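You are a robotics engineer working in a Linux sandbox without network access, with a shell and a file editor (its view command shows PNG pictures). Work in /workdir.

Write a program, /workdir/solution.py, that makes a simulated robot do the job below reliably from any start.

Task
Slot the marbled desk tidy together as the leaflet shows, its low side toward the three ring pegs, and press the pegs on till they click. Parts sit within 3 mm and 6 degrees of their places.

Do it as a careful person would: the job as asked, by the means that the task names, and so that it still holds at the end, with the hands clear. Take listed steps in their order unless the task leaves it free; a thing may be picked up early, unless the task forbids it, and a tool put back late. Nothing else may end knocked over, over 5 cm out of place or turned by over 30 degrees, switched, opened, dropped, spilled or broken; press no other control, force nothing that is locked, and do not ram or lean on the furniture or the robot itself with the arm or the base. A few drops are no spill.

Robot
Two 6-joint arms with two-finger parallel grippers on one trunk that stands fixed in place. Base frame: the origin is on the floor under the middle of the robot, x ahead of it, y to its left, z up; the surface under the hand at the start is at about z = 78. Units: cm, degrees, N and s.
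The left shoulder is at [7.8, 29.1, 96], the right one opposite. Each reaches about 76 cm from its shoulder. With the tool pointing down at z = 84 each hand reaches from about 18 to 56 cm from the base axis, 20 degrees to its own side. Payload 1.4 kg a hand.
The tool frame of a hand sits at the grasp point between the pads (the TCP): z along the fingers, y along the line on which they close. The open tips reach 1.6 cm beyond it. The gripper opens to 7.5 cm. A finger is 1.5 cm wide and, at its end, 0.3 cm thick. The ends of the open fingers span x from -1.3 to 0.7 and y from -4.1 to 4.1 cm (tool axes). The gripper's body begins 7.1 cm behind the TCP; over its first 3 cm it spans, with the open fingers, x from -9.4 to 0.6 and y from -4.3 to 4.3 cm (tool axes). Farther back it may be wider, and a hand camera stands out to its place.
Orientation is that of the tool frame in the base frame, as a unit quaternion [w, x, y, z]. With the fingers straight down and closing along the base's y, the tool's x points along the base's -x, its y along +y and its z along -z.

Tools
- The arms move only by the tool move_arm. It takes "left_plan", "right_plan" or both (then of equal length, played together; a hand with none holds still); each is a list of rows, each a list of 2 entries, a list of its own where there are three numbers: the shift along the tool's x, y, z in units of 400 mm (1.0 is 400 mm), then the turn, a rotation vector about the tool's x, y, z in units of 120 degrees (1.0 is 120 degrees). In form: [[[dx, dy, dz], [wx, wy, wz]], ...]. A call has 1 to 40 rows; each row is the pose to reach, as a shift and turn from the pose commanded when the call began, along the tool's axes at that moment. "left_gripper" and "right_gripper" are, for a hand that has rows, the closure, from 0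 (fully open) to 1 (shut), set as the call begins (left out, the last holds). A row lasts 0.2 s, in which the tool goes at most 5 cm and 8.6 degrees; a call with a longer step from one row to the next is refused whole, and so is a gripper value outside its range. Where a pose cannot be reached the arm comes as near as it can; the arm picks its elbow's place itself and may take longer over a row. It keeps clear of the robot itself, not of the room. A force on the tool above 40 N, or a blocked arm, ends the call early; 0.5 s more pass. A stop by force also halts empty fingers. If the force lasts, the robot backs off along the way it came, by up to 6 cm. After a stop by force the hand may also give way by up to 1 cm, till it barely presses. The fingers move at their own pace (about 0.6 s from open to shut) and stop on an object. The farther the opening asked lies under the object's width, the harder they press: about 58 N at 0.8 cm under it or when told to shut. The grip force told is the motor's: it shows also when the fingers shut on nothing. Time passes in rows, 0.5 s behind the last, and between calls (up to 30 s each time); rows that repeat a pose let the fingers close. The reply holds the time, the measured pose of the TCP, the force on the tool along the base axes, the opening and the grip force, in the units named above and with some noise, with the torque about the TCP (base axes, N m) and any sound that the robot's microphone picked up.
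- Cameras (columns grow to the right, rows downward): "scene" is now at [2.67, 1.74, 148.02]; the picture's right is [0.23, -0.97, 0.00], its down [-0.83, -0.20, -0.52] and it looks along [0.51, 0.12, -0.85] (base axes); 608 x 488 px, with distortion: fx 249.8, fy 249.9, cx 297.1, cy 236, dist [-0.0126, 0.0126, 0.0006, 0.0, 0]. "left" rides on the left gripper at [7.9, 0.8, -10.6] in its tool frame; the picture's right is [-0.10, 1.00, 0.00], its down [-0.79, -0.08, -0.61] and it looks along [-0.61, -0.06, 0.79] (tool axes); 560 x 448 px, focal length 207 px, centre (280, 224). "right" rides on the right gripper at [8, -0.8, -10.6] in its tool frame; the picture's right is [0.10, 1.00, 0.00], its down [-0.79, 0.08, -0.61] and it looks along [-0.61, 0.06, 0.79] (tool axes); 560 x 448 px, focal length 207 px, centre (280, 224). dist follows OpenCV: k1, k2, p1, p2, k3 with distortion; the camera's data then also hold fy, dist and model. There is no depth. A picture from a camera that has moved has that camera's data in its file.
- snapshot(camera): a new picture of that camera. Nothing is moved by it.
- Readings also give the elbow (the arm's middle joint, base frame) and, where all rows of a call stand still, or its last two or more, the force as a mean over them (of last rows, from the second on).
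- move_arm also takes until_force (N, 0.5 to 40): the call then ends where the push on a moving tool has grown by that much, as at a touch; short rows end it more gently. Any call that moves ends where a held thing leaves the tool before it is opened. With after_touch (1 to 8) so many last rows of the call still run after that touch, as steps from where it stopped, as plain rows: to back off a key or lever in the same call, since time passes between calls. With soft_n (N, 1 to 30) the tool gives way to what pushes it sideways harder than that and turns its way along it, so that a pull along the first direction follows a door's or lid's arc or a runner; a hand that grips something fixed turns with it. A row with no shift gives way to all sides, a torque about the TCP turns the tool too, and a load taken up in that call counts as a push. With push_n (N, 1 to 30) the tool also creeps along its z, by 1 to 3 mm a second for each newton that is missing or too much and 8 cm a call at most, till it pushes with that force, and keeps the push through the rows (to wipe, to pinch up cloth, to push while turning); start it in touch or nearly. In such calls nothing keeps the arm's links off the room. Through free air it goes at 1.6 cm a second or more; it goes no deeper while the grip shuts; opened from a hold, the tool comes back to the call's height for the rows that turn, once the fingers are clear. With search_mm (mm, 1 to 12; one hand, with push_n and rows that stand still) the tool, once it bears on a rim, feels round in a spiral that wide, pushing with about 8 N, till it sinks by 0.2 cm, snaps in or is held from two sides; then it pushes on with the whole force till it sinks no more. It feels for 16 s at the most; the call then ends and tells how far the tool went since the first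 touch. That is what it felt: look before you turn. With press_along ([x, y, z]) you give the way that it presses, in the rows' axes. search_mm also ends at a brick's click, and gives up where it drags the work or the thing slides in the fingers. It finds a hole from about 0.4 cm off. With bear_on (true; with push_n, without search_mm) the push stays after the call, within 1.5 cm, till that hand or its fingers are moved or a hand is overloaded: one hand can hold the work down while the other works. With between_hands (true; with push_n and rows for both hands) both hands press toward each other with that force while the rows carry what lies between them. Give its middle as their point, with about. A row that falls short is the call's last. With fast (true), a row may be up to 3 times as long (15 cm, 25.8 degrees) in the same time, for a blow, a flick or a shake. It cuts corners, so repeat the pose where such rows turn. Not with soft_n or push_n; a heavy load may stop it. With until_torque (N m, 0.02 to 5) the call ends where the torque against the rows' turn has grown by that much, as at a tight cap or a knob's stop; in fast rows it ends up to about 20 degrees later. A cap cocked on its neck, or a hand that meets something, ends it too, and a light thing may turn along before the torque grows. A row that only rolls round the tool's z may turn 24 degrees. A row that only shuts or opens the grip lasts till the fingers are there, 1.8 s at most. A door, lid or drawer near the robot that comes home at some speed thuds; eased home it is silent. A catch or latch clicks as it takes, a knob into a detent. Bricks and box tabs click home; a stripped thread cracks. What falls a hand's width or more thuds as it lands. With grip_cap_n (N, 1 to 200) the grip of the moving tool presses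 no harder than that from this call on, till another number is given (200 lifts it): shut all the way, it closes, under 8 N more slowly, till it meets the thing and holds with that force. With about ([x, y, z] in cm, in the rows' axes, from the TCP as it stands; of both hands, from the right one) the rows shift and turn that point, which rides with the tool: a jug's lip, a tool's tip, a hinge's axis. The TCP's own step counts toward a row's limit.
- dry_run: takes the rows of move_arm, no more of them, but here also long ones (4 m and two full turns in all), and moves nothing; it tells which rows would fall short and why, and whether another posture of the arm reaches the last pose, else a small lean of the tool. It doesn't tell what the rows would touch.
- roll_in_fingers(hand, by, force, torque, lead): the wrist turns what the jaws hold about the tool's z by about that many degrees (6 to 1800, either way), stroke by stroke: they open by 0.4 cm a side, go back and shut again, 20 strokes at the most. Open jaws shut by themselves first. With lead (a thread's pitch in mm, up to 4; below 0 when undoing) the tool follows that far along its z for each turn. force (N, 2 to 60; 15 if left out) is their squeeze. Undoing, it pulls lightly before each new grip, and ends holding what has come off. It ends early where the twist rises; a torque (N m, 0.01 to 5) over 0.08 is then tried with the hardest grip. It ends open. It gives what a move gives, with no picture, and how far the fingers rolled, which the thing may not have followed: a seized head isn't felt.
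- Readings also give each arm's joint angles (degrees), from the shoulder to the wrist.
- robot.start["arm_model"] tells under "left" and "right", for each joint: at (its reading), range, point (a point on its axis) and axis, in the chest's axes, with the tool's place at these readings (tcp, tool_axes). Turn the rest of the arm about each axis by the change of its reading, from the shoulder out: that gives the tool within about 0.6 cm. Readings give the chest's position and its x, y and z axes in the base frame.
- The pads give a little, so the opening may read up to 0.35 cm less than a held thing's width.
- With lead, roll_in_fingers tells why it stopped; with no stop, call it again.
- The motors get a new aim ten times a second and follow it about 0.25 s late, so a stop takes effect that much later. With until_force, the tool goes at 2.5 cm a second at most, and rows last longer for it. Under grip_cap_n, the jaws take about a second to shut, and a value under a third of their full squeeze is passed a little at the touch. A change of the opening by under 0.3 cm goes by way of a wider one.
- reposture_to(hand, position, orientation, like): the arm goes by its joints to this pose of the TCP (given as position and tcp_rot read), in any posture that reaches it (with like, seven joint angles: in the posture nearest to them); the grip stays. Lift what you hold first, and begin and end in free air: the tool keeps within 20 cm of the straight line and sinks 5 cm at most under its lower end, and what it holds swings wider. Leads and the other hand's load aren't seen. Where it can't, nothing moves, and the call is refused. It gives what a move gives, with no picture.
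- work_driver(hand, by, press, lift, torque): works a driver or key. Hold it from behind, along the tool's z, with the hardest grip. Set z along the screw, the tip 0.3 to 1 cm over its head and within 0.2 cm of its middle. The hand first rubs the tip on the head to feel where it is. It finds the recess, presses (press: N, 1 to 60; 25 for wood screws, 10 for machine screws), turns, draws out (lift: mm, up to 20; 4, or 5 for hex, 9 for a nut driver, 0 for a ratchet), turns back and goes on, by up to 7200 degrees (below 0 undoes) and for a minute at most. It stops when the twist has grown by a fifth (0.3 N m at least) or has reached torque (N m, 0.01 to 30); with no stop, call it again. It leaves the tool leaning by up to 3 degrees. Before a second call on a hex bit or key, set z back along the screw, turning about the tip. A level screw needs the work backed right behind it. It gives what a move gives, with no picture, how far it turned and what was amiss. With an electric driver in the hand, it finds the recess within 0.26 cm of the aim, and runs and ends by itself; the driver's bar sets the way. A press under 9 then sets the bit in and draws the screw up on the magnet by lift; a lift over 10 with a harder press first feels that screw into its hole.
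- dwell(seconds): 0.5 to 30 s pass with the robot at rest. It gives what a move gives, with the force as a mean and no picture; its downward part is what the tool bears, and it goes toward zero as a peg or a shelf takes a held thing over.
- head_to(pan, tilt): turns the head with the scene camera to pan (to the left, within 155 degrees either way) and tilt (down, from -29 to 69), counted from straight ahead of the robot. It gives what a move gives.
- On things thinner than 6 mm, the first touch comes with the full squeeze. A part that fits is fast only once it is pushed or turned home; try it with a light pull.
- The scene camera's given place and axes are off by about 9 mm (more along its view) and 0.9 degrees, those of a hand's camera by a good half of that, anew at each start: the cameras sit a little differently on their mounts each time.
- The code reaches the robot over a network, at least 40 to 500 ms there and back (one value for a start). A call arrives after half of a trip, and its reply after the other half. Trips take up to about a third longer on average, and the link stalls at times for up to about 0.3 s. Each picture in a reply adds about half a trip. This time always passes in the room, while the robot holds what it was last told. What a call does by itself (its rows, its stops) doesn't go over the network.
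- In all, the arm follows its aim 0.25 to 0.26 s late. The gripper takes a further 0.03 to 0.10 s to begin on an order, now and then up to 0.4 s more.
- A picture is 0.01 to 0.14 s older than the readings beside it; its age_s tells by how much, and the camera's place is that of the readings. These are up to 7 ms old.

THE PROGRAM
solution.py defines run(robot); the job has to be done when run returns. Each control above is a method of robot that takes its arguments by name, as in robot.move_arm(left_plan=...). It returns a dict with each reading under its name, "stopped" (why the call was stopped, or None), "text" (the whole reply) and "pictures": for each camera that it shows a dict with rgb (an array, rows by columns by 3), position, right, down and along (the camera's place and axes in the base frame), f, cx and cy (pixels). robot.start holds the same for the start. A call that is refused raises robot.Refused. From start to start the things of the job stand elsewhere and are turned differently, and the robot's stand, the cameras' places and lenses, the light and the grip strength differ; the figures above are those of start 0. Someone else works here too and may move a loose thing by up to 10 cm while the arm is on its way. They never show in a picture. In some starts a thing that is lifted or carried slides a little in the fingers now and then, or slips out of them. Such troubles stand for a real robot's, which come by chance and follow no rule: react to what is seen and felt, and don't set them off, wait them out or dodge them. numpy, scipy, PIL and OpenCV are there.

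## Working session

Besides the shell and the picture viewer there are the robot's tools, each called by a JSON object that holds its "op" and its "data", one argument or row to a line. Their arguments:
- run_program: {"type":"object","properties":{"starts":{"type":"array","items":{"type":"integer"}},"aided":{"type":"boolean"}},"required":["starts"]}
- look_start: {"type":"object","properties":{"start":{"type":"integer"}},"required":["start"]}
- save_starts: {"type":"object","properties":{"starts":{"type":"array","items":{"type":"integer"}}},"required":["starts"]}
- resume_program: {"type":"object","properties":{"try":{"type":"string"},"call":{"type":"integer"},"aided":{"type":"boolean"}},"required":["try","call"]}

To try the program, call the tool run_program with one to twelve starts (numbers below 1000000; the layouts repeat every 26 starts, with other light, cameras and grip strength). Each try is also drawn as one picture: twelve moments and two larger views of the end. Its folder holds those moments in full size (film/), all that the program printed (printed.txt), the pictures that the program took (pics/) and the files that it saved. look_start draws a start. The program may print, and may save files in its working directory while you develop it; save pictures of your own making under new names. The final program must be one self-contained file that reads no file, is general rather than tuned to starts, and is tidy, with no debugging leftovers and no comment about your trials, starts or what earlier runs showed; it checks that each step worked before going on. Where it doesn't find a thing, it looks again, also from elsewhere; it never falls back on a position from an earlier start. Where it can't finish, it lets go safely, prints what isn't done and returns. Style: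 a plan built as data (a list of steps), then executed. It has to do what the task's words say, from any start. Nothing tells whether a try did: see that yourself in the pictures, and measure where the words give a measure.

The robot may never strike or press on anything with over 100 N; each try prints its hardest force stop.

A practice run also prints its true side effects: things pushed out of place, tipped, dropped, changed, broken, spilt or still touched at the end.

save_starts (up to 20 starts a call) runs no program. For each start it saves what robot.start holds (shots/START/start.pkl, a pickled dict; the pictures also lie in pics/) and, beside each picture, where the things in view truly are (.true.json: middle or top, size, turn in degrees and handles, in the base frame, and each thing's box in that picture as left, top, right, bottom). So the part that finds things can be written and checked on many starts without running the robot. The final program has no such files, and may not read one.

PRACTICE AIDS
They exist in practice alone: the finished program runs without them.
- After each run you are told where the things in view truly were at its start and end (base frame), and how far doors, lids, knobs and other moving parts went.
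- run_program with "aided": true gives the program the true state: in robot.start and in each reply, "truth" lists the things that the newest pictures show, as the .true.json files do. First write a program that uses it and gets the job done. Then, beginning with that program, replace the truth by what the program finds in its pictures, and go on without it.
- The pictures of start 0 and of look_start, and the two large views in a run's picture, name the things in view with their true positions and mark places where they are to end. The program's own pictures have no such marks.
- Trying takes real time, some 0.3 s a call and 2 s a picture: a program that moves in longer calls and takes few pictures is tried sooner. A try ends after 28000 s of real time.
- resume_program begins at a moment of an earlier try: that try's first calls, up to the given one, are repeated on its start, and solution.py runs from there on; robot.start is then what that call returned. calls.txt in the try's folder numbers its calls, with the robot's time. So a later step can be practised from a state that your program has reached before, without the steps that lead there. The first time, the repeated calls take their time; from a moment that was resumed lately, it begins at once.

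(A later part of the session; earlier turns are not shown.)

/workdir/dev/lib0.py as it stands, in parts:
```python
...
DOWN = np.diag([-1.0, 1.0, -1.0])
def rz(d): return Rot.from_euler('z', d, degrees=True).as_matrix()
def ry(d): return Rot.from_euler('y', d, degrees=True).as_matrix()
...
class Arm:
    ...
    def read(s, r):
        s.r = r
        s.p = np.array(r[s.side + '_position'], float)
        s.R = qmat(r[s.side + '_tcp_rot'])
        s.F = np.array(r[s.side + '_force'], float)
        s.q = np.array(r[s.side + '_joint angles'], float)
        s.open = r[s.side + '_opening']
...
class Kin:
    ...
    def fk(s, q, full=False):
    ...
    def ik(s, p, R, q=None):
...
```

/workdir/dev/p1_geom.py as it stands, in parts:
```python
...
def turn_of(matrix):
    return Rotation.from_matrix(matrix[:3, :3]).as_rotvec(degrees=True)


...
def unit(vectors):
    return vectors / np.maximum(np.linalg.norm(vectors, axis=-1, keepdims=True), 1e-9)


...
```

View /workdir/pics/a.png

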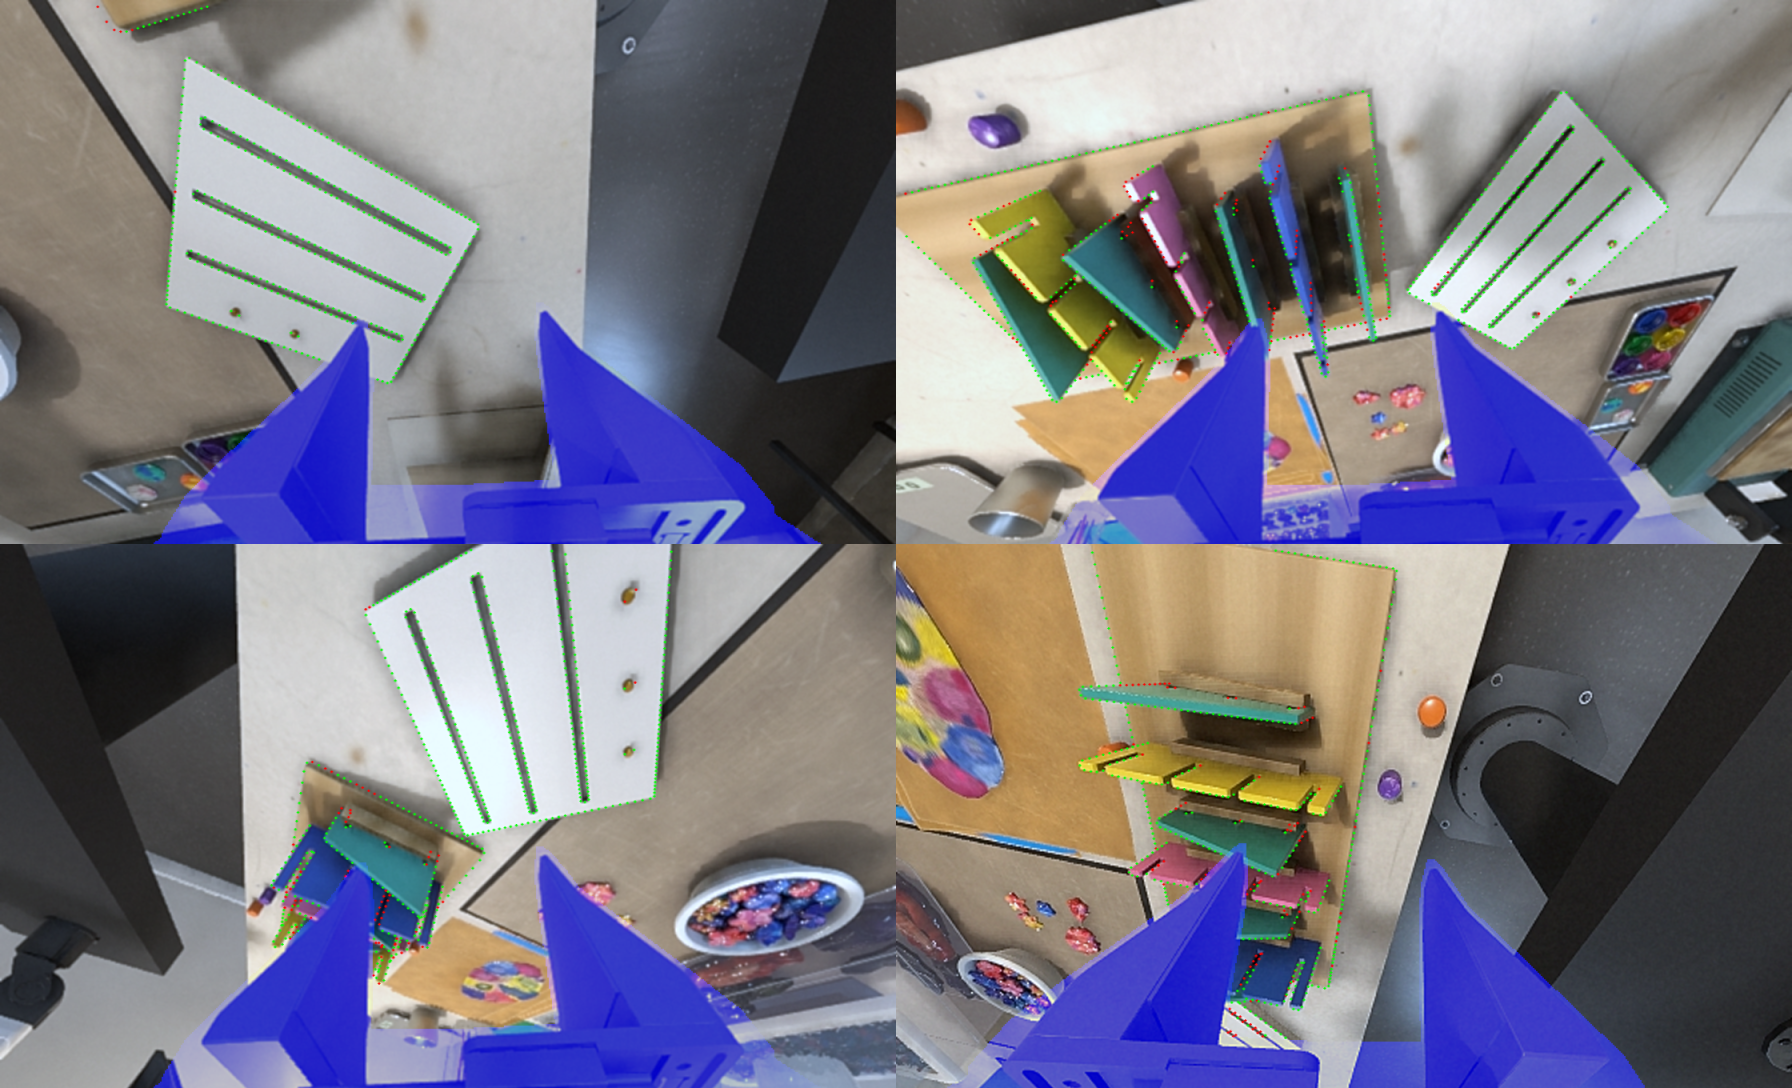

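```bash
cd /workdir; cat > dev/t7.py <<'E'
exec(open('dev/lib0.py').read())
for f in ('p1_geom','dbg'): exec(open(f'dev/{f}.py').read())
allres=pickle.load(open('dev/kin.pkl','rb'))
def feats(K,q,Tt,Tc,F):
    p,R,J,P=K.fk(q,True)
    f={}
    f['off']=(J,4)
    d=p-K.pt[0]
    f['baseT']=(np.vstack([np.eye(3),np.zeros((3,3))]),1)
    f['baseR']=(np.vstack([np.cross(np.eye(3),d).T*RAD,np.eye(3)]),2)
    f['toolT']=(np.vstack([R,np.zeros((3,3))]),1)
    f['toolR']=(np.vstack([np.zeros((3,3)),R]),1)
    f['gain']=(J*(q-K.at)/50,2)
    f['sin']=(np.hstack([J*np.sin(q*RAD),J*np.cos(q*RAD)]),1)
    # gravity torque
    coms=[(P[1]+P[2])/2,(P[2]+P[3])/2,P[4],(P[5]+p)/2]; ms=[1.2,1.0,.5,.8]; first=[1,2,3,5]
    tau=np.array([sum(m*np.dot(J[3:,j],np.cross(c-P[j],[0,0,-.0981])) for c,m,l in zip(coms,ms,first) if l>=j) for j in range(6)])
    f['sag']=(J*tau,1)
    qc=K.ik(Tc[:3,3],Tc[:3,:3],q)[0]; qm=K.ik(Tt[:3,3],Tt[:3,:3],q)[0]
    f['lag']=(J*(qc-qm),2)
    f['lagsign']=(J*np.tanh((qc-qm)/.05),.3)
    f['link']=(np.hstack([np.vstack([unit(P[j+1]-P[j])[:,None],np.zeros((3,1))]) for j in(1,2)]),.5)
    return f
for model in (['off'],['off','baseT'],['off','baseT','baseR'],['off','baseT','baseR','sag'],['off','baseT','baseR','gain'],['off','baseT','baseR','lag'],['off','baseT','baseR','lagsign'],['off','baseT','baseR','toolT','toolR'],['off','baseT','baseR','toolT','toolR','sag','lagsign'],['off','baseT','baseR','toolT','toolR','sag','gain','lagsign','sin','link']):
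  print(model)
  for s,res in allres.items():
    st=pickle.load(open(f'shots/{s}/start.pkl','rb'))
    for side in('left',):
        K=Kin(st,side); X=[];Y=[]
        for sd,q,Tt,Ttrue,cov,sh,cnt,Tc,F in res:
            if sd!=side: continue
            f=feats(K,q[K.k],Tt,Tc,F); X.append(np.hstack([f[m][0] for m in model])); Y.append(np.r_[Ttrue[:3,3]-Tt[:3,3],turn_of(Ttrue@inv(Tt))])
        sig=np.concatenate([[f[m][1]]*f[m][0].shape[1] for m in model]); X=np.array(X);Y=np.array(Y); w=1/np.array([.1,.1,.1,.25,.25,.25])
        def solve(idx):
            A=(X[idx]*w[:,None]).reshape(-1,X.shape[2]); return np.linalg.solve(A.T@A+np.diag(1/sig**2),A.T@(Y[idx]*w).ravel())
        loo=np.array([Y[i]-X[i]@solve(np.arange(len(Y))!=i) for i in range(len(Y))])
        print('  ',s,side,np.sqrt((loo**2).mean(0)), solve(np.arange(len(Y))) if len(model) in(3,7) else '')
E
python3 dev/t7.py
```

```text
['off']
   0 left [0.36 0.63 0.4  0.35 0.59 0.18] 
   12 left [0.26 0.2  0.21 0.32 0.31 0.22] 
   18 left [0.17 0.29 0.27 0.27 0.34 0.13] 
['off', 'baseT']
   0 left [0.09 0.12 0.09 0.2  0.32 0.16] 
   12 left [0.19 0.24 0.17 0.33 0.28 0.22] 
   18 left [0.09 0.14 0.06 0.27 0.27 0.13] 
['off', 'baseT', 'baseR']
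   0 left [0.1  0.12 0.06 0.19 0.3  0.15] [ 0.64  0.09  0.13  5.57 -0.09  5.08  2.35  0.92 -0.07 -0.3   0.2  -0.16]
   12 left [0.18 0.22 0.09 0.34 0.33 0.19] [ 0.21 -0.02  0.23 -0.81 -0.98  2.05 -0.1   0.52 -0.28  0.46 -0.78 -0.05]
   18 left [0.08 0.14 0.05 0.25 0.27 0.13] [ 0.02  0.51 -0.14 -2.14  0.53  1.38 -1.06  0.    0.23  0.15 -0.44 -0.01]
['off', 'baseT', 'baseR', 'sag']
   0 left [0.07 0.12 0.06 0.18 0.24 0.15] 
   12 left [0.18 0.21 0.08 0.34 0.33 0.19] 
   18 left [0.06 0.13 0.04 0.25 0.22 0.13] 
['off', 'baseT', 'baseR', 'gain']
   0 left [0.08 0.1  0.06 0.22 0.28 0.16] 
   12 left [0.16 0.2  0.1  0.37 0.35 0.18] 
   18 left [0.05 0.1  0.04 0.2  0.24 0.14] 
['off', 'baseT', 'baseR', 'lag']
   0 left [0.1  0.12 0.07 0.21 0.3  0.15] 
   12 left [0.18 0.22 0.11 0.35 0.34 0.2 ] 
   18 left [0.08 0.14 0.05 0.25 0.28 0.14] 
['off', 'baseT', 'baseR', 'lagsign']
   0 left [0.1  0.13 0.07 0.2  0.31 0.16] 
   12 left [0.18 0.22 0.1  0.35 0.32 0.2 ] 
   18 left [0.08 0.14 0.05 0.25 0.29 0.14] 
['off', 'baseT', 'baseR', 'toolT', 'toolR']
   0 left [0.05 0.09 0.07 0.2  0.3  0.15] 
   12 left [0.16 0.21 0.1  0.35 0.34 0.19] 
   18 left [0.06 0.09 0.04 0.13 0.2  0.12] 
['off', 'baseT', 'baseR', 'toolT', 'toolR', 'sag', 'lagsign']
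   0 left [0.06 0.09 0.06 0.19 0.25 0.16] [ 0.62  0.12  1.2   5.45 -0.13  4.78  2.42  0.87 -0.3  -0.37  0.19 -0.16  0.1   0.04 -0.18 -0.11 -0.04 -0.3   0.    0.01 -0.27  1.16  0.53  0.11  0.03 -0.03 -0.03  0.
  0.03 -0.01]
   12 left [0.17 0.21 0.09 0.36 0.33 0.2 ] [ 0.34 -0.66  0.6  -0.77 -0.93  2.09  0.05  0.51 -0.88  0.46 -0.7  -0.09 -0.05  0.04 -0.54 -0.02 -0.04 -0.13  0.    0.05 -0.05  0.42 -0.87 -0.04 -0.05 -0.04 -0.08 -0.11
 -0.07 -0.  ]
   18 left [0.06 0.09 0.04 0.13 0.14 0.12] [ 0.08  0.12 -0.44 -2.41  0.75  1.35 -0.99 -0.05  0.01  0.05 -0.46 -0.02  0.13  0.02 -0.21  0.13  0.37 -0.09  0.    0.04  0.09  0.42  0.5   0.13 -0.05 -0.01 -0.02 -0.03
  0.01 -0.05]
['off', 'baseT', 'baseR', 'toolT', 'toolR', 'sag', 'gain', 'lagsign', 'sin', 'link']
   0 left [0.06 0.08 0.06 0.2  0.23 0.17] 
   12 left [0.16 0.19 0.1  0.35 0.31 0.16] 
   18 left [0.05 0.09 0.05 0.13 0.15 0.12] 
```

```bash
cd /workdir
cat > dev/t8.py <<'E'
exec(open('dev/lib0.py').read())
import json
def ok(K,p,R):
    q,m=K.ik(np.array(p),R); return m>2 and q[2]>15
def mint(K,p,yaws):
    for t in range(0,65,5):
        if any(ok(K,p,rz(y)@ry(-t)@DOWN) for y in yaws): return t
    return 99
for s in range(26):
    st=pickle.load(open(f'shots/{s}/start.pkl','rb')); KL,KR=Kin(st,'left'),Kin(st,'right')
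    th={}
    for c in ['scene','left','right']:
        for t in json.load(open(f'shots/{s}/pics/000_{c}.true.json'))['things']: th[(t['name'],tuple(t['centre']))]=t
    P=sorted([t for t in th.values() if t['name'] in('long panel','cross panel')],key=lambda t:-t['centre'][1])
    tops=[85.4,87.6,85.4,84.6,85.4,86.1,85.4]
    f=lambda K:' '.join('%2d'%mint(K,[t['centre'][0],t['centre'][1],z+2],[0]) for t,z in zip(P,tops))
    pegs=[t['centre'] for t in th.values() if t['name']=='ring peg']
    g=lambda K,y0:' '.join('%2d'%mint(K,[c[0],c[1],c[2]+3],[np.degrees(np.arctan2(c[1]-y0,c[0]-6))]) for c in pegs)
    b=[t for t in th.values() if t['name']=='tidy base'][0]
    print('%2d'%s,'L',f(KL),'| R',f(KR),'| pegs L',g(KL,30),'R',g(KR,-30),'| rack',P[3]['centre'][:2],'base',b['centre'][:2])
E
python3 dev/t8.py
```

```text
 0 L  0  0  0  5 15 25 35 | R 30 25 10  0  0  0  0 | pegs L 35  0 10 R 15  0  0 | rack [43.5, -0.9] base [48.3, 28.7]
 1 L  0  0  0  5 15 25 35 | R 30 25 10  0  0  0  0 | pegs L  0 50 25 R  0  0  0 | rack [43.5, -0.9] base [43.1, 31.8]
 2 L 20 30 35 45 60 99 99 | R 20 15  5  0  0  0  0 | pegs L 10 40 99 R  0  0 10 | rack [49.7, -13.0] base [47.4, 19.5]
 3 L  0  0  0  5 15 30 45 | R 10  0  0  0  0  0  0 | pegs L 15 45 30 R  0  0  0 | rack [38.5, -5.9] base [47.0, 23.4]
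 4 L  0  0  0  0  0 10 25 | R 10  0  0  0  0  0  0 | pegs L 20 20  5 R  0  0 20 | rack [34.6, -2.2] base [45.6, 28.2]
 5 L 10 20 30 35 50 99 99 | R 20 15  5  0  0  0  0 | pegs L 99 25 99 R 20  0  0 | rack [48.5, -10.9] base [46.4, 24.6]
 6 L 25 35 45 55 99 99 99 | R  5  5  0  0  0  0  0 | pegs L 99 99 55 R  0 15  0 | rack [47.3, -18.5] base [49.6, 13.5]
 7 L 10 20 30 35 50 99 99 | R 20 15  5  0  0  0  0 | pegs L 10 30 45 R  0  0  0 | rack [48.5, -10.9] base [47.2, 21.4]
 8 L 10 25 35 50 99 99 99 | R  0  0  0  0  0  0  0 | pegs L 40 35 50 R 10  0  0 | rack [42.4, -19.1] base [45.3, 12.4]
 9 L  5 15 20 30 40 55 99 | R 20 15  5  0  0  0  0 | pegs L 99 55 20 R 20 20  0 | rack [46.2, -9.0] base [46.0, 29.2]
10 L  0  0  0  0  5 15 25 | R 45 35 20 10  5  0  0 | pegs L  0 45  0 R  0 10  0 | rack [43.5, 4.1] base [43.1, 32.4]
11 L  0  0  0  0  5 15 25 | R 55 40 25 15 10  5  0 | pegs L 20  0 35 R  0 15  0 | rack [44.7, 5.2] base [39.4, 38.4]
12 L  5 15 20 25 35 50 99 | R 25 20 10  5  0  0  0 | pegs L 99 55 99 R 20 20  0 | rack [48.1, -6.8] base [47.5, 26.2]
13 L  0  0  5 15 30 45 60 | R  5  0  0  0  0  0  0 | pegs L 35 50  0 R  0  0 25 | rack [40.7, -8.8] base [42.2, 31.3]
14 L  0 10 15 25 35 50 99 | R 10 10  0  0  0  0  0 | pegs L  0 45 20 R  0 10  0 | rack [44.3, -9.1] base [42.4, 21.8]
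15 L 20 35 40 55 99 99 99 | R 15 10  5  0  0  0  0 | pegs L 50 20 55 R 20  0  0 | rack [49.6, -16.1] base [46.4, 18.7]
16 L  0  5 10 15 25 35 45 | R 40 35 20 15 10  5  0 | pegs L 25 55  0 R  0 20  5 | rack [48.5, -0.9] base [45.7, 33.4]
17 L 30 40 50 99 99 99 99 | R 10  5  0  0  0  0  0 | pegs L 30 99 50 R  0 15  0 | rack [50.0, -19.4] base [51.3, 10.6]
18 L  0  0  0  0  0 10 20 | R 35 25 10  0  0  0  0 | pegs L 25 40 35 R  0  5  0 | rack [40.5, 2.2] base [43.2, 31.1]
19 L  0  0  0  0  5 10 20 | R 45 35 20 10  0  0  0 | pegs L  0 20 20 R  0 30  0 | rack [42.7, 4.0] base [41.1, 39.8]
20 L  0 10 15 20 35 45 60 | R 25 15  5  0  0  0  0 | pegs L 50 50 30 R 20  0  0 | rack [45.9, -6.7] base [44.3, 27.7]
21 L  0  0  0  5 15 25 35 | R 30 25 10  0  0  0  0 | pegs L  0 20  5 R  0  0  0 | rack [43.5, -0.9] base [41.4, 33.3]
22 L  0  0  0  0  5 15 25 | R 20 10  0  0  0  0  0 | pegs L  0 45 25 R  0  0  0 | rack [38.5, -0.9] base [38.5, 37.5]
23 L  0  5 10 15 25 35 45 | R 45 35 25 15 10  5  0 | pegs L 30 40 15 R  0  0  0 | rack [48.7, 0.6] base [46.4, 32.6]
24 L  5 10 15 25 35 50 99 | R 25 20 10  5  0  0  0 | pegs L 99 40 10 R 15 25  0 | rack [47.8, -6.5] base [46.9, 29.0]
25 L  5 10 15 20 30 40 50 | R 40 30 20 15 10  5  0 | pegs L 35 20  5 R  0  0  0 | rack [49.4, -2.2] base [46.7, 29.8]
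```

```bash
cd /workdir
cat > dev/t9.py <<'E'
exec(open('dev/lib0.py').read())
st=pickle.load(open('shots/17/start.pkl','rb')); K=Kin(st,'left')
def m(p,R):
    th=np.degrees(np.arctan2(p[1]-30,p[0]-6)); yaw=np.degrees(np.arctan2(-R[1,0],-R[0,0]))
    q,mm=K.ik(np.array(p),R,[-th,30,80,60,90,np.clip((yaw-th+180)%360-180,-110,110)]); return (int(q[2]),int(mm)) if mm>-99 else (0,-99)
for c in ([44.5,14],[46,11],[48,11],[38,28],[34,28]):
  th=np.degrees(np.arctan2(c[1]-30,c[0]-6)); print(c,round(th), round(np.hypot(c[0]-6,c[1]-30),1))
  for t in (20,35):
   for dy in (-20,0,20):
    B=rz(th+dy); c3=np.r_[c,0]
    f=lambda x,y,z,yaw,t:m(c3+B@[x,y,0]+[0,0,z],rz(th+dy+yaw)@ry(-t)@DOWN)
    print('  t',t,'dy',dy,'long',f(0,5.4,88.5,0,t),'cross+',[f(x,0,93.5,90,t) for x in(-6.6,2.2,6.6)],'cross-',[f(x,0,93.5,-90,t) for x in(-6.6,2.2,6.6)],'peg',f(4.4,-6.2,84,-90,0),f(4.4,6.2,84,90,0))
E
python3 dev/t9.py
```

```text
[44.5, 14] -23 41.7
  t 20 dy -20 long (86, 43) cross+ [(96, 27), (67, 16), (43, 6)] cross- [(86, 0), (53, -2), (0, -99)] peg (79, 23) (45, 13)
  t 20 dy 0 long (93, 47) cross+ [(92, 17), (60, 7), (25, -8)] cross- [(92, 17), (60, 7), (25, -8)] peg (63, 22) (63, 22)
  t 20 dy 20 long (98, 49) cross+ [(86, 0), (53, -2), (0, -99)] cross- [(96, 27), (67, 16), (43, 6)] peg (45, 14) (79, 23)
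  t 35 dy -20 long (105, 65) cross+ [(102, 32), (74, 22), (54, 14)] cross- [(76, -9), (36, -18), (0, -99)] peg (79, 23) (45, 13)
  t 35 dy 0 long (113, 61) cross+ [(90, 13), (57, 2), (0, -99)] cross- [(91, 13), (57, 2), (0, -99)] peg (63, 22) (63, 22)
  t 35 dy 20 long (117, 57) cross+ [(76, -9), (36, -18), (0, -99)] cross- [(102, 32), (74, 22), (54, 14)] peg (45, 14) (79, 23)
[46, 11] -25 44.3
  t 20 dy -20 long (76, 39) cross+ [(88, 25), (54, 11), (0, -99)] cross- [(77, 1), (33, -10), (0, -99)] peg (68, 22) (0, -99)
  t 20 dy 0 long (85, 44) cross+ [(84, 15), (44, 0), (0, -99)] cross- [(84, 15), (44, 0), (0, -99)] peg (48, 15) (48, 15)
  t 20 dy 20 long (91, 46) cross+ [(77, 1), (33, -10), (0, -99)] cross- [(88, 25), (54, 11), (0, -99)] peg (0, -99) (68, 22)
  t 35 dy -20 long (97, 63) cross+ [(95, 31), (64, 19), (35, 6)] cross- [(66, -8), (0, -99), (0, -99)] peg (68, 22) (0, -99)
  t 35 dy 0 long (106, 68) cross+ [(82, 11), (41, -3), (0, -99)] cross- [(82, 11), (41, -3), (0, -99)] peg (48, 15) (48, 15)
  t 35 dy 20 long (110, 64) cross+ [(66, -8), (0, -99), (0, -99)] cross- [(95, 31), (64, 19), (35, 6)] peg (0, -99) (68, 22)
[48, 11] -24 46.1
  t 20 dy -20 long (69, 36) cross+ [(82, 23), (42, 6), (0, -99)] cross- [(70, 1), (0, -99), (0, -99)] peg (59, 20) (0, -99)
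  t 20 dy 0 long (78, 42) cross+ [(78, 13), (24, -8), (0, -99)] cross- [(78, 13), (25, -8), (0, -99)] peg (31, 7) (30, 6)
  t 20 dy 20 long (84, 44) cross+ [(70, 1), (0, -99), (0, -99)] cross- [(82, 23), (42, 6), (0, -99)] peg (0, -99) (59, 20)
  t 35 dy -20 long (92, 61) cross+ [(90, 30), (55, 15), (0, -99)] cross- [(58, -10), (0, -99), (0, -99)] peg (59, 20) (0, -99)
  t 35 dy 0 long (101, 68) cross+ [(76, 9), (0, -99), (0, -99)] cross- [(76, 9), (0, -99), (0, -99)] peg (31, 7) (30, 6)
  t 35 dy 20 long (105, 68) cross+ [(58, -10), (0, -99), (0, -99)] cross- [(90, 30), (55, 15), (0, -99)] peg (0, -99) (59, 20)
[38, 28] -4 32.1
  t 20 dy -20 long (113, 50) cross+ [(119, 29), (99, 26), (86, 22)] cross- [(111, -1), (91, 5), (78, 7)] peg (109, 27) (90, 33)
  t 20 dy 0 long (119, 53) cross+ [(116, 20), (94, 18), (81, 14)] cross- [(116, 20), (95, 18), (81, 14)] peg (99, 37) (99, 37)
  t 20 dy 20 long (123, 51) cross+ [(111, -1), (91, 5), (78, 7)] cross- [(119, 29), (99, 26), (86, 22)] peg (90, 33) (109, 27)
  t 35 dy -20 long (128, 46) cross+ [(123, 31), (103, 29), (91, 25)] cross- [(104, -13), (84, -4), (70, -2)] peg (109, 27) (90, 33)
  t 35 dy 0 long (135, 39) cross+ [(114, 12), (93, 13), (79, 10)] cross- [(114, 12), (93, 13), (79, 10)] peg (99, 37) (99, 37)
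  t 35 dy 20 long (138, 36) cross+ [(104, -13), (84, -4), (70, -2)] cross- [(123, 31), (103, 29), (91, 25)] peg (90, 33) (109, 27)
[34, 28] -4 28.1
  t 20 dy -20 long (123, 51) cross+ [(126, 27), (109, 27), (98, 24)] cross- [(119, -3), (102, 5), (91, 8)] peg (119, 29) (102, 38)
  t 20 dy 0 long (128, 46) cross+ [(123, 19), (105, 20), (93, 18)] cross- [(123, 19), (105, 20), (93, 18)] peg (110, 41) (110, 41)
  t 20 dy 20 long (132, 42) cross+ [(119, -2), (102, 5), (91, 8)] cross- [(126, 27), (109, 27), (98, 24)] peg (102, 38) (119, 29)
  t 35 dy -20 long (136, 38) cross+ [(130, 28), (112, 29), (101, 27)] cross- [(113, -15), (96, -5), (84, -1)] peg (119, 29) (102, 38)
  t 35 dy 0 long (142, 32) cross+ [(122, 9), (103, 14), (92, 13)] cross- [(122, 9), (103, 14), (92, 13)] peg (110, 41) (110, 41)
  t 35 dy 20 long (146, 28) cross+ [(113, -15), (96, -5), (84, -1)] cross- [(130, 28), (112, 29), (101, 26)] peg (102, 38) (119, 29)
```

```bash
cd /workdir && ls -la . dev runs
```

```text
.:
total 44
drwxr-xr-x  7 agent agent 4096 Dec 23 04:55 .
drwxr-xr-x 22 root  root  4096 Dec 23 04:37 ..
drwxr-xr-x  2 agent agent 4096 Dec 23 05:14 dev
drwxr-xr-x  2 agent agent 4096 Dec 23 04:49 pics
drwxr-xr-x 10 agent agent 4096 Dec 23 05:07 runs
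drwxr-xr-x 28 agent agent 4096 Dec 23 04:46 shots
-rw-r--r--  1 agent agent 5221 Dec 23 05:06 solution.py
drwxr-xr-x  3 agent agent 4096 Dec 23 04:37 start0
-rw-r--r--  1 agent agent 1012 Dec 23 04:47 tt.py

dev:
total 200
drwxr-xr-x 2 agent agent   4096 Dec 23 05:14 .
drwxr-xr-x 7 agent agent   4096 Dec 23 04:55 ..
-rw-r--r-- 1 agent agent    966 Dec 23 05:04 dbg.py
-rw-r--r-- 1 agent agent   1137 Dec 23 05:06 e1.py
-rw-r--r-- 1 agent agent 112877 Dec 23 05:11 kin.pkl
-rw-r--r-- 1 agent agent   4084 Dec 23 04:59 lib0.py
-rw-r--r-- 1 agent agent    869 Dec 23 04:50 mont.py
-rw-r--r-- 1 agent agent   2061 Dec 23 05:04 p1_geom.py
-rw-r--r-- 1 agent agent   6901 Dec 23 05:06 p2_shapes.py
-rw-r--r-- 1 agent agent  15573 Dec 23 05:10 p3_vision.py
-rw-r--r-- 1 agent agent   1274 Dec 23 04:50 t1.py
-rw-r--r-- 1 agent agent   2550 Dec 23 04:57 t2.py
-rw-r--r-- 1 agent agent   1487 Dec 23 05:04 t3.py
-rw-r--r-- 1 agent agent   1384 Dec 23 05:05 t4.py
-rw-r--r-- 1 agent agent   2846 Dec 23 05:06 t5.py
-rw-r--r-- 1 agent agent   2563 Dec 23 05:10 t6.py
-rw-r--r-- 1 agent agent   2315 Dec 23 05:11 t7.py
-rw-r--r-- 1 agent agent   1150 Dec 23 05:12 t8.py
-rw-r--r-- 1 agent agent    844 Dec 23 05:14 t9.py

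runs:
total 40
drwxr-xr-x 10 agent agent 4096 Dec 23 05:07 .
drwxr-xr-x  7 agent agent 4096 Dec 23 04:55 ..
drwxr-xr-x  3 agent agent 4096 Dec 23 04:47 003_start1
drwxr-xr-x  4 agent agent 4096 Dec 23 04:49 004_start0
drwxr-xr-x  4 agent agent 4096 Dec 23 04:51 005_start0
drwxr-xr-x  4 agent agent 4096 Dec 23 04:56 006_start0
drwxr-xr-x  4 agent agent 4096 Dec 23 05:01 007_start0
drwxr-xr-x  4 agent agent 4096 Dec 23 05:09 008_start0
drwxr-xr-x  4 agent agent 4096 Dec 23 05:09 008_start12
drwxr-xr-x  4 agent agent 4096 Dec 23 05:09 008_start18
```

```bash
cd /workdir && cat dev/p1_geom.py dev/p2_shapes.py
```

```text
"""Builds the marbled desk tidy: three long panels, four cross panels, three ring pegs.

The arms' readings are several degrees off, so every part is measured in the pictures of the
hand cameras, by fitting a model of its edges, and the hands are steered by what is measured.
Lengths are in cm, angles in degrees, and poses are 4 x 4 matrices.
"""
import cv2
import numpy as np
from scipy.spatial.transform import Rotation

# ---------------------------------------------------------------- poses

RAD = np.pi / 180


def turn(vector):
    return cv2.Rodrigues(np.asarray(vector, float) * RAD)[0]


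def turn_of(matrix):
    return Rotation.from_matrix(matrix[:3, :3]).as_rotvec(degrees=True)


def pose(position=(0, 0, 0), rotation=None):
    out = np.eye(4)
    out[:3, 3] = position
    if rotation is not None:
        out[:3, :3] = rotation
    return out


def shift(x=0.0, y=0.0, z=0.0):
    return pose((x, y, z))


def spin(x=0.0, y=0.0, z=0.0):
    return pose(rotation=turn((x, y, z)))


def step(six):
    return pose(six[:3], turn(six[3:]))


def six_of(frame):
    return np.r_[frame[:3, 3], turn_of(frame)]


def inv(frame):
    return pose(-frame[:3, :3].T @ frame[:3, 3], frame[:3, :3].T)


def apply(frame, points):
    return np.asarray(points, float) @ frame[:3, :3].T + frame[:3, 3]


def flat(x, y, z, yaw):
    return pose((x, y, z), turn((0, 0, yaw)))


def yaw_of(frame):
    return np.arctan2(frame[1, 0], frame[0, 0]) / RAD


def wrap(angle):
    return (angle + 180) % 360 - 180


def unit(vectors):
    return vectors / np.maximum(np.linalg.norm(vectors, axis=-1, keepdims=True), 1e-9)


def cross_matrix(v):
    return np.array([[0, -v[2], v[1]], [v[2], 0, -v[0]], [-v[1], v[0], 0]])


def adjoint(frame):
    """Carries a small step (shift, turn) given in this frame's axes into its parent's."""
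    out = np.zeros((6, 6))
    out[:3, :3] = out[3:, 3:] = frame[:3, :3]
    out[:3, 3:] = cross_matrix(frame[:3, 3]) @ frame[:3, :3] * RAD
    return out


def spread(*sigmas):
    return np.diag(np.square(np.array(sigmas, float)))


# ---------------------------------------------------------------- the kit

THICK = 0.5                                   # of every panel
SLOT = 0.61                                   # width of slots and grooves
CHAMFER = 0.2
LONG_HALF, CROSS_HALF = 8.0, 5.4
LONG_SLOTS = (-6.6, -2.2, 2.2, 6.6)
LONG_SLOT_FLOOR, CROSS_SLOT_DEPTH = 3.1, 2.45
CROSS_SLOTS = (-4.2, 0.0, 4.2)
HEIGHT = {"blue": 8.7, "yellow": 7.2, "pink": 5.7, "teal": 6.5}     # at the panel's middle
CROSS_SLOPE = 1.5 / 4.2
BASE_HALF, BASE_HEIGHT = (9.0, 8.0), 1.5      # the base's frame lies on its top face
GROOVE_Y = {"blue": 5.4, "yellow": 1.2, "pink": -3.0}
GROOVE_HALF, GROOVE_DEPTH = 8.04, 0.7
STUD_X, STUD_Y, STUD_RADIUS, STUD_HEIGHT = (-4.4, 0.0, 4.4), -6.2, 0.3, 0.8
PEG_RADIUS, PEG_HEIGHT = 0.9, 2.2
BOARD_HALF, BOARD_HEIGHT = (9.5, 18.5), 0.9   # the rack's frame lies on its board
RACK_Y = tuple(15.8 - 4.4 * i for i in range(7))
RAIL_HALF, RAIL_HEIGHT, RAIL_GAP, RAIL_THICK = 4.0, 2.0, 0.7, 0.8


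class Shape:
    """Edges to look for, and convex blocks that hide what lies behind them.

    An edge is (start, end, normal of one face, normal of the other, colour). With two equal
    normals it is a marking on a face, and they point away from the named colour.
    """

    def __init__(self, edges=(), blocks=(), rounds=()):
        self.edges, self.blocks, self.rounds = list(edges), list(blocks), list(rounds)

    def __add__(self, other):
        return Shape(self.edges + other.edges, self.blocks + other.blocks, self.rounds + other.rounds)


def block(x, y, z, slope=0.0):
    """Six half-spaces (n, d), n . p <= d; the top may rise along x."""
    return np.array([[-1, 0, 0, -x[0]], [1, 0, 0, x[1]], [0, -1, 0, -y[0]], [0, 1, 0, y[1]],
                     [0, 0, -1, -z[0]], [-slope, 0, 1, z[1]]], float)


def prism_edges(outline, y, colour):
    """The edges of an anticlockwise outline in x and z that is drawn out between two y."""
    points = np.array([(x, 0, z) for x, z in outline], float)
    along = unit(np.roll(points, -1, 0) - points)
    normals = np.c_[along[:, 2], np.zeros(len(points)), -along[:, 0]]
    edges = []
    for i, point in enumerate(points):
        following = points[(i + 1) % len(points)]
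        for level, face in zip(y, (-1, 1)):
            edges.append((point + (0, level, 0), following + (0, level, 0), normals[i], (0, face, 0), colour))
        if np.cross(along[i - 1], along[i])[1] < 0:
            edges.append((point + (0, y[0], 0), point + (0, y[1], 0), normals[i - 1], normals[i], colour))
    return edges


def box(x, y, z, colour=None):
    outline = [(x[0], z[0]), (x[1], z[0]), (x[1], z[1]), (x[0], z[1])]
    return Shape(prism_edges(outline, y, colour) if colour else [], [block(x, y, z)])


def slot_outline(x, mouth, floor):
    """One slot, passed from -x to +x if it opens downward, else from +x to -x."""
    way = np.sign(floor - mouth)
    half = [(SLOT / 2 + CHAMFER, mouth), (SLOT / 2, mouth + way * CHAMFER), (SLOT / 2, floor)]
    return [(x - way * dx, z) for dx, z in half] + [(x + way * dx, z) for dx, z in half[::-1]]


def teeth(half, slots):
    ends = [-half] + [x + side * SLOT / 2 for x in slots for side in (-1, 1)] + [half]
    return list(zip(ends[::2], ends[1::2]))


def panel_shape(colour):
    """A panel's frame lies in the middle of its lower edge; a cross panel is high at +x."""
    y, top = (-THICK / 2, THICK / 2), HEIGHT[colour]
    if colour == "teal":
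        half = CROSS_HALF
        outline = [(-half, 0)] + [p for x in CROSS_SLOTS for p in slot_outline(x, 0, CROSS_SLOT_DEPTH)]
        outline += [(half, 0), (half, top + half * CROSS_SLOPE), (-half, top - half * CROSS_SLOPE)]
        blocks = [block((-half, half), y, (CROSS_SLOT_DEPTH, top), CROSS_SLOPE)]
        blocks += [block(x, y, (0, CROSS_SLOT_DEPTH)) for x in teeth(half, CROSS_SLOTS)]
    else:
        half = LONG_HALF
        outline = [(-half, 0), (half, 0), (half, top)]
        outline += [p for x in LONG_SLOTS[::-1] for p in slot_outline(x, top, LONG_SLOT_FLOOR)] + [(-half, top)]
        blocks = [block((-half, half), y, (0, LONG_SLOT_FLOOR))]
        blocks += [block(x, y, (LONG_SLOT_FLOOR, top)) for x in teeth(half, LONG_SLOTS)]
    return Shape(prism_edges(outline, y, colour), blocks)


def marking(x, y, colour, inside):
    """A rectangle on the plane z = 0 with the colour inside it or outside it."""
    corners = np.array([(x[0], y[0], 0), (x[1], y[0], 0), (x[1], y[1], 0), (x[0], y[1], 0)], float)
    outward = np.array([(0, -1, 0), (1, 0, 0), (0, 1, 0), (-1, 0, 0)], float) * (1 if inside else -1)
    return Shape([(corners[i], corners[(i + 1) % 4], outward[i], outward[i], colour) for i in range(4)])


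def base_shape(free_grooves, free_studs):
    x, y = (-BASE_HALF[0], BASE_HALF[0]), (-BASE_HALF[1], BASE_HALF[1])
    shape = marking(x, y, "rim", True) + box(x, y, (-BASE_HEIGHT, -0.05))
    for colour in free_grooves:
        middle = GROOVE_Y[colour]
        shape += marking((-GROOVE_HALF, GROOVE_HALF), (middle - SLOT / 2, middle + SLOT / 2), "white", False)
    for stud in free_studs:
        shape += Shape(rounds=[((stud, STUD_Y, 0), ((STUD_RADIUS, 0), (STUD_RADIUS, STUD_HEIGHT - 0.2)), "brass")])
    return shape


def rack_shape():
    x, y = (-BOARD_HALF[0], BOARD_HALF[0]), (-BOARD_HALF[1], BOARD_HALF[1])
    shape = box(x, y, (-BOARD_HEIGHT, 0), "wood")
    for middle in RACK_Y:
        for near in (middle + RAIL_GAP / 2, middle - RAIL_GAP / 2 - RAIL_THICK):
            shape += box((-RAIL_HALF, RAIL_HALF), (near, near + RAIL_THICK), (0, RAIL_HEIGHT))
    return shape


def peg_shape(colour):
    """A peg's frame lies in the middle of its foot."""
    profile = ((PEG_RADIUS, 0), (PEG_RADIUS, PEG_HEIGHT - 0.4), (PEG_RADIUS - 0.4, PEG_HEIGHT))
    inner = PEG_RADIUS * 0.7
    return Shape(blocks=[block((-inner, inner), (-inner, inner), (0, PEG_HEIGHT - 0.2))],
                 rounds=[((0, 0, 0), profile, colour)])


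# A finger in the tool's axes, y counted outward from its pad: its outer front edge and the pad's rear edge.
FINGER_FRONT = np.array([(0.75, 0.18, 1.07), (0.75, 0.40, -0.13), (0.75, 0.58, -1.23),
                         (0.75, 1.06, -2.43), (0.75, 1.66, -3.83), (0.75, 2.24, -5.23)])
FINGER_REAR = np.array([(-1.30, 0, 0.77), (-2.19, 0, -0.43), (-3.13, 0, -1.93), (-3.98, 0, -3.23)])
FINGER_END = np.array([(0.4, 0, 1.57), (-0.4, 0, 1.57)])
FINGER_ROOT = np.array([(0.75, 2.6, -6.2), (0.75, 2.6, -7.1), (-5.0, 0, -7.1)])
TIP = 1.6


def finger(points, opening, side):
    return (points + (0, opening / 2, 0)) * (1, side, 1)


def fingers_shape(opening):
    edges = []
    for side in (-1, 1):
        for line, normal in ((FINGER_FRONT, (0, side, 0)), (FINGER_REAR, (0, -side, 0)), (FINGER_END, (0, -side, 1))):
            points = finger(line, opening, side)
            edges += [(a, b, normal, normal, "dark") for a, b in zip(points, points[1:])]
    return Shape(edges)
```

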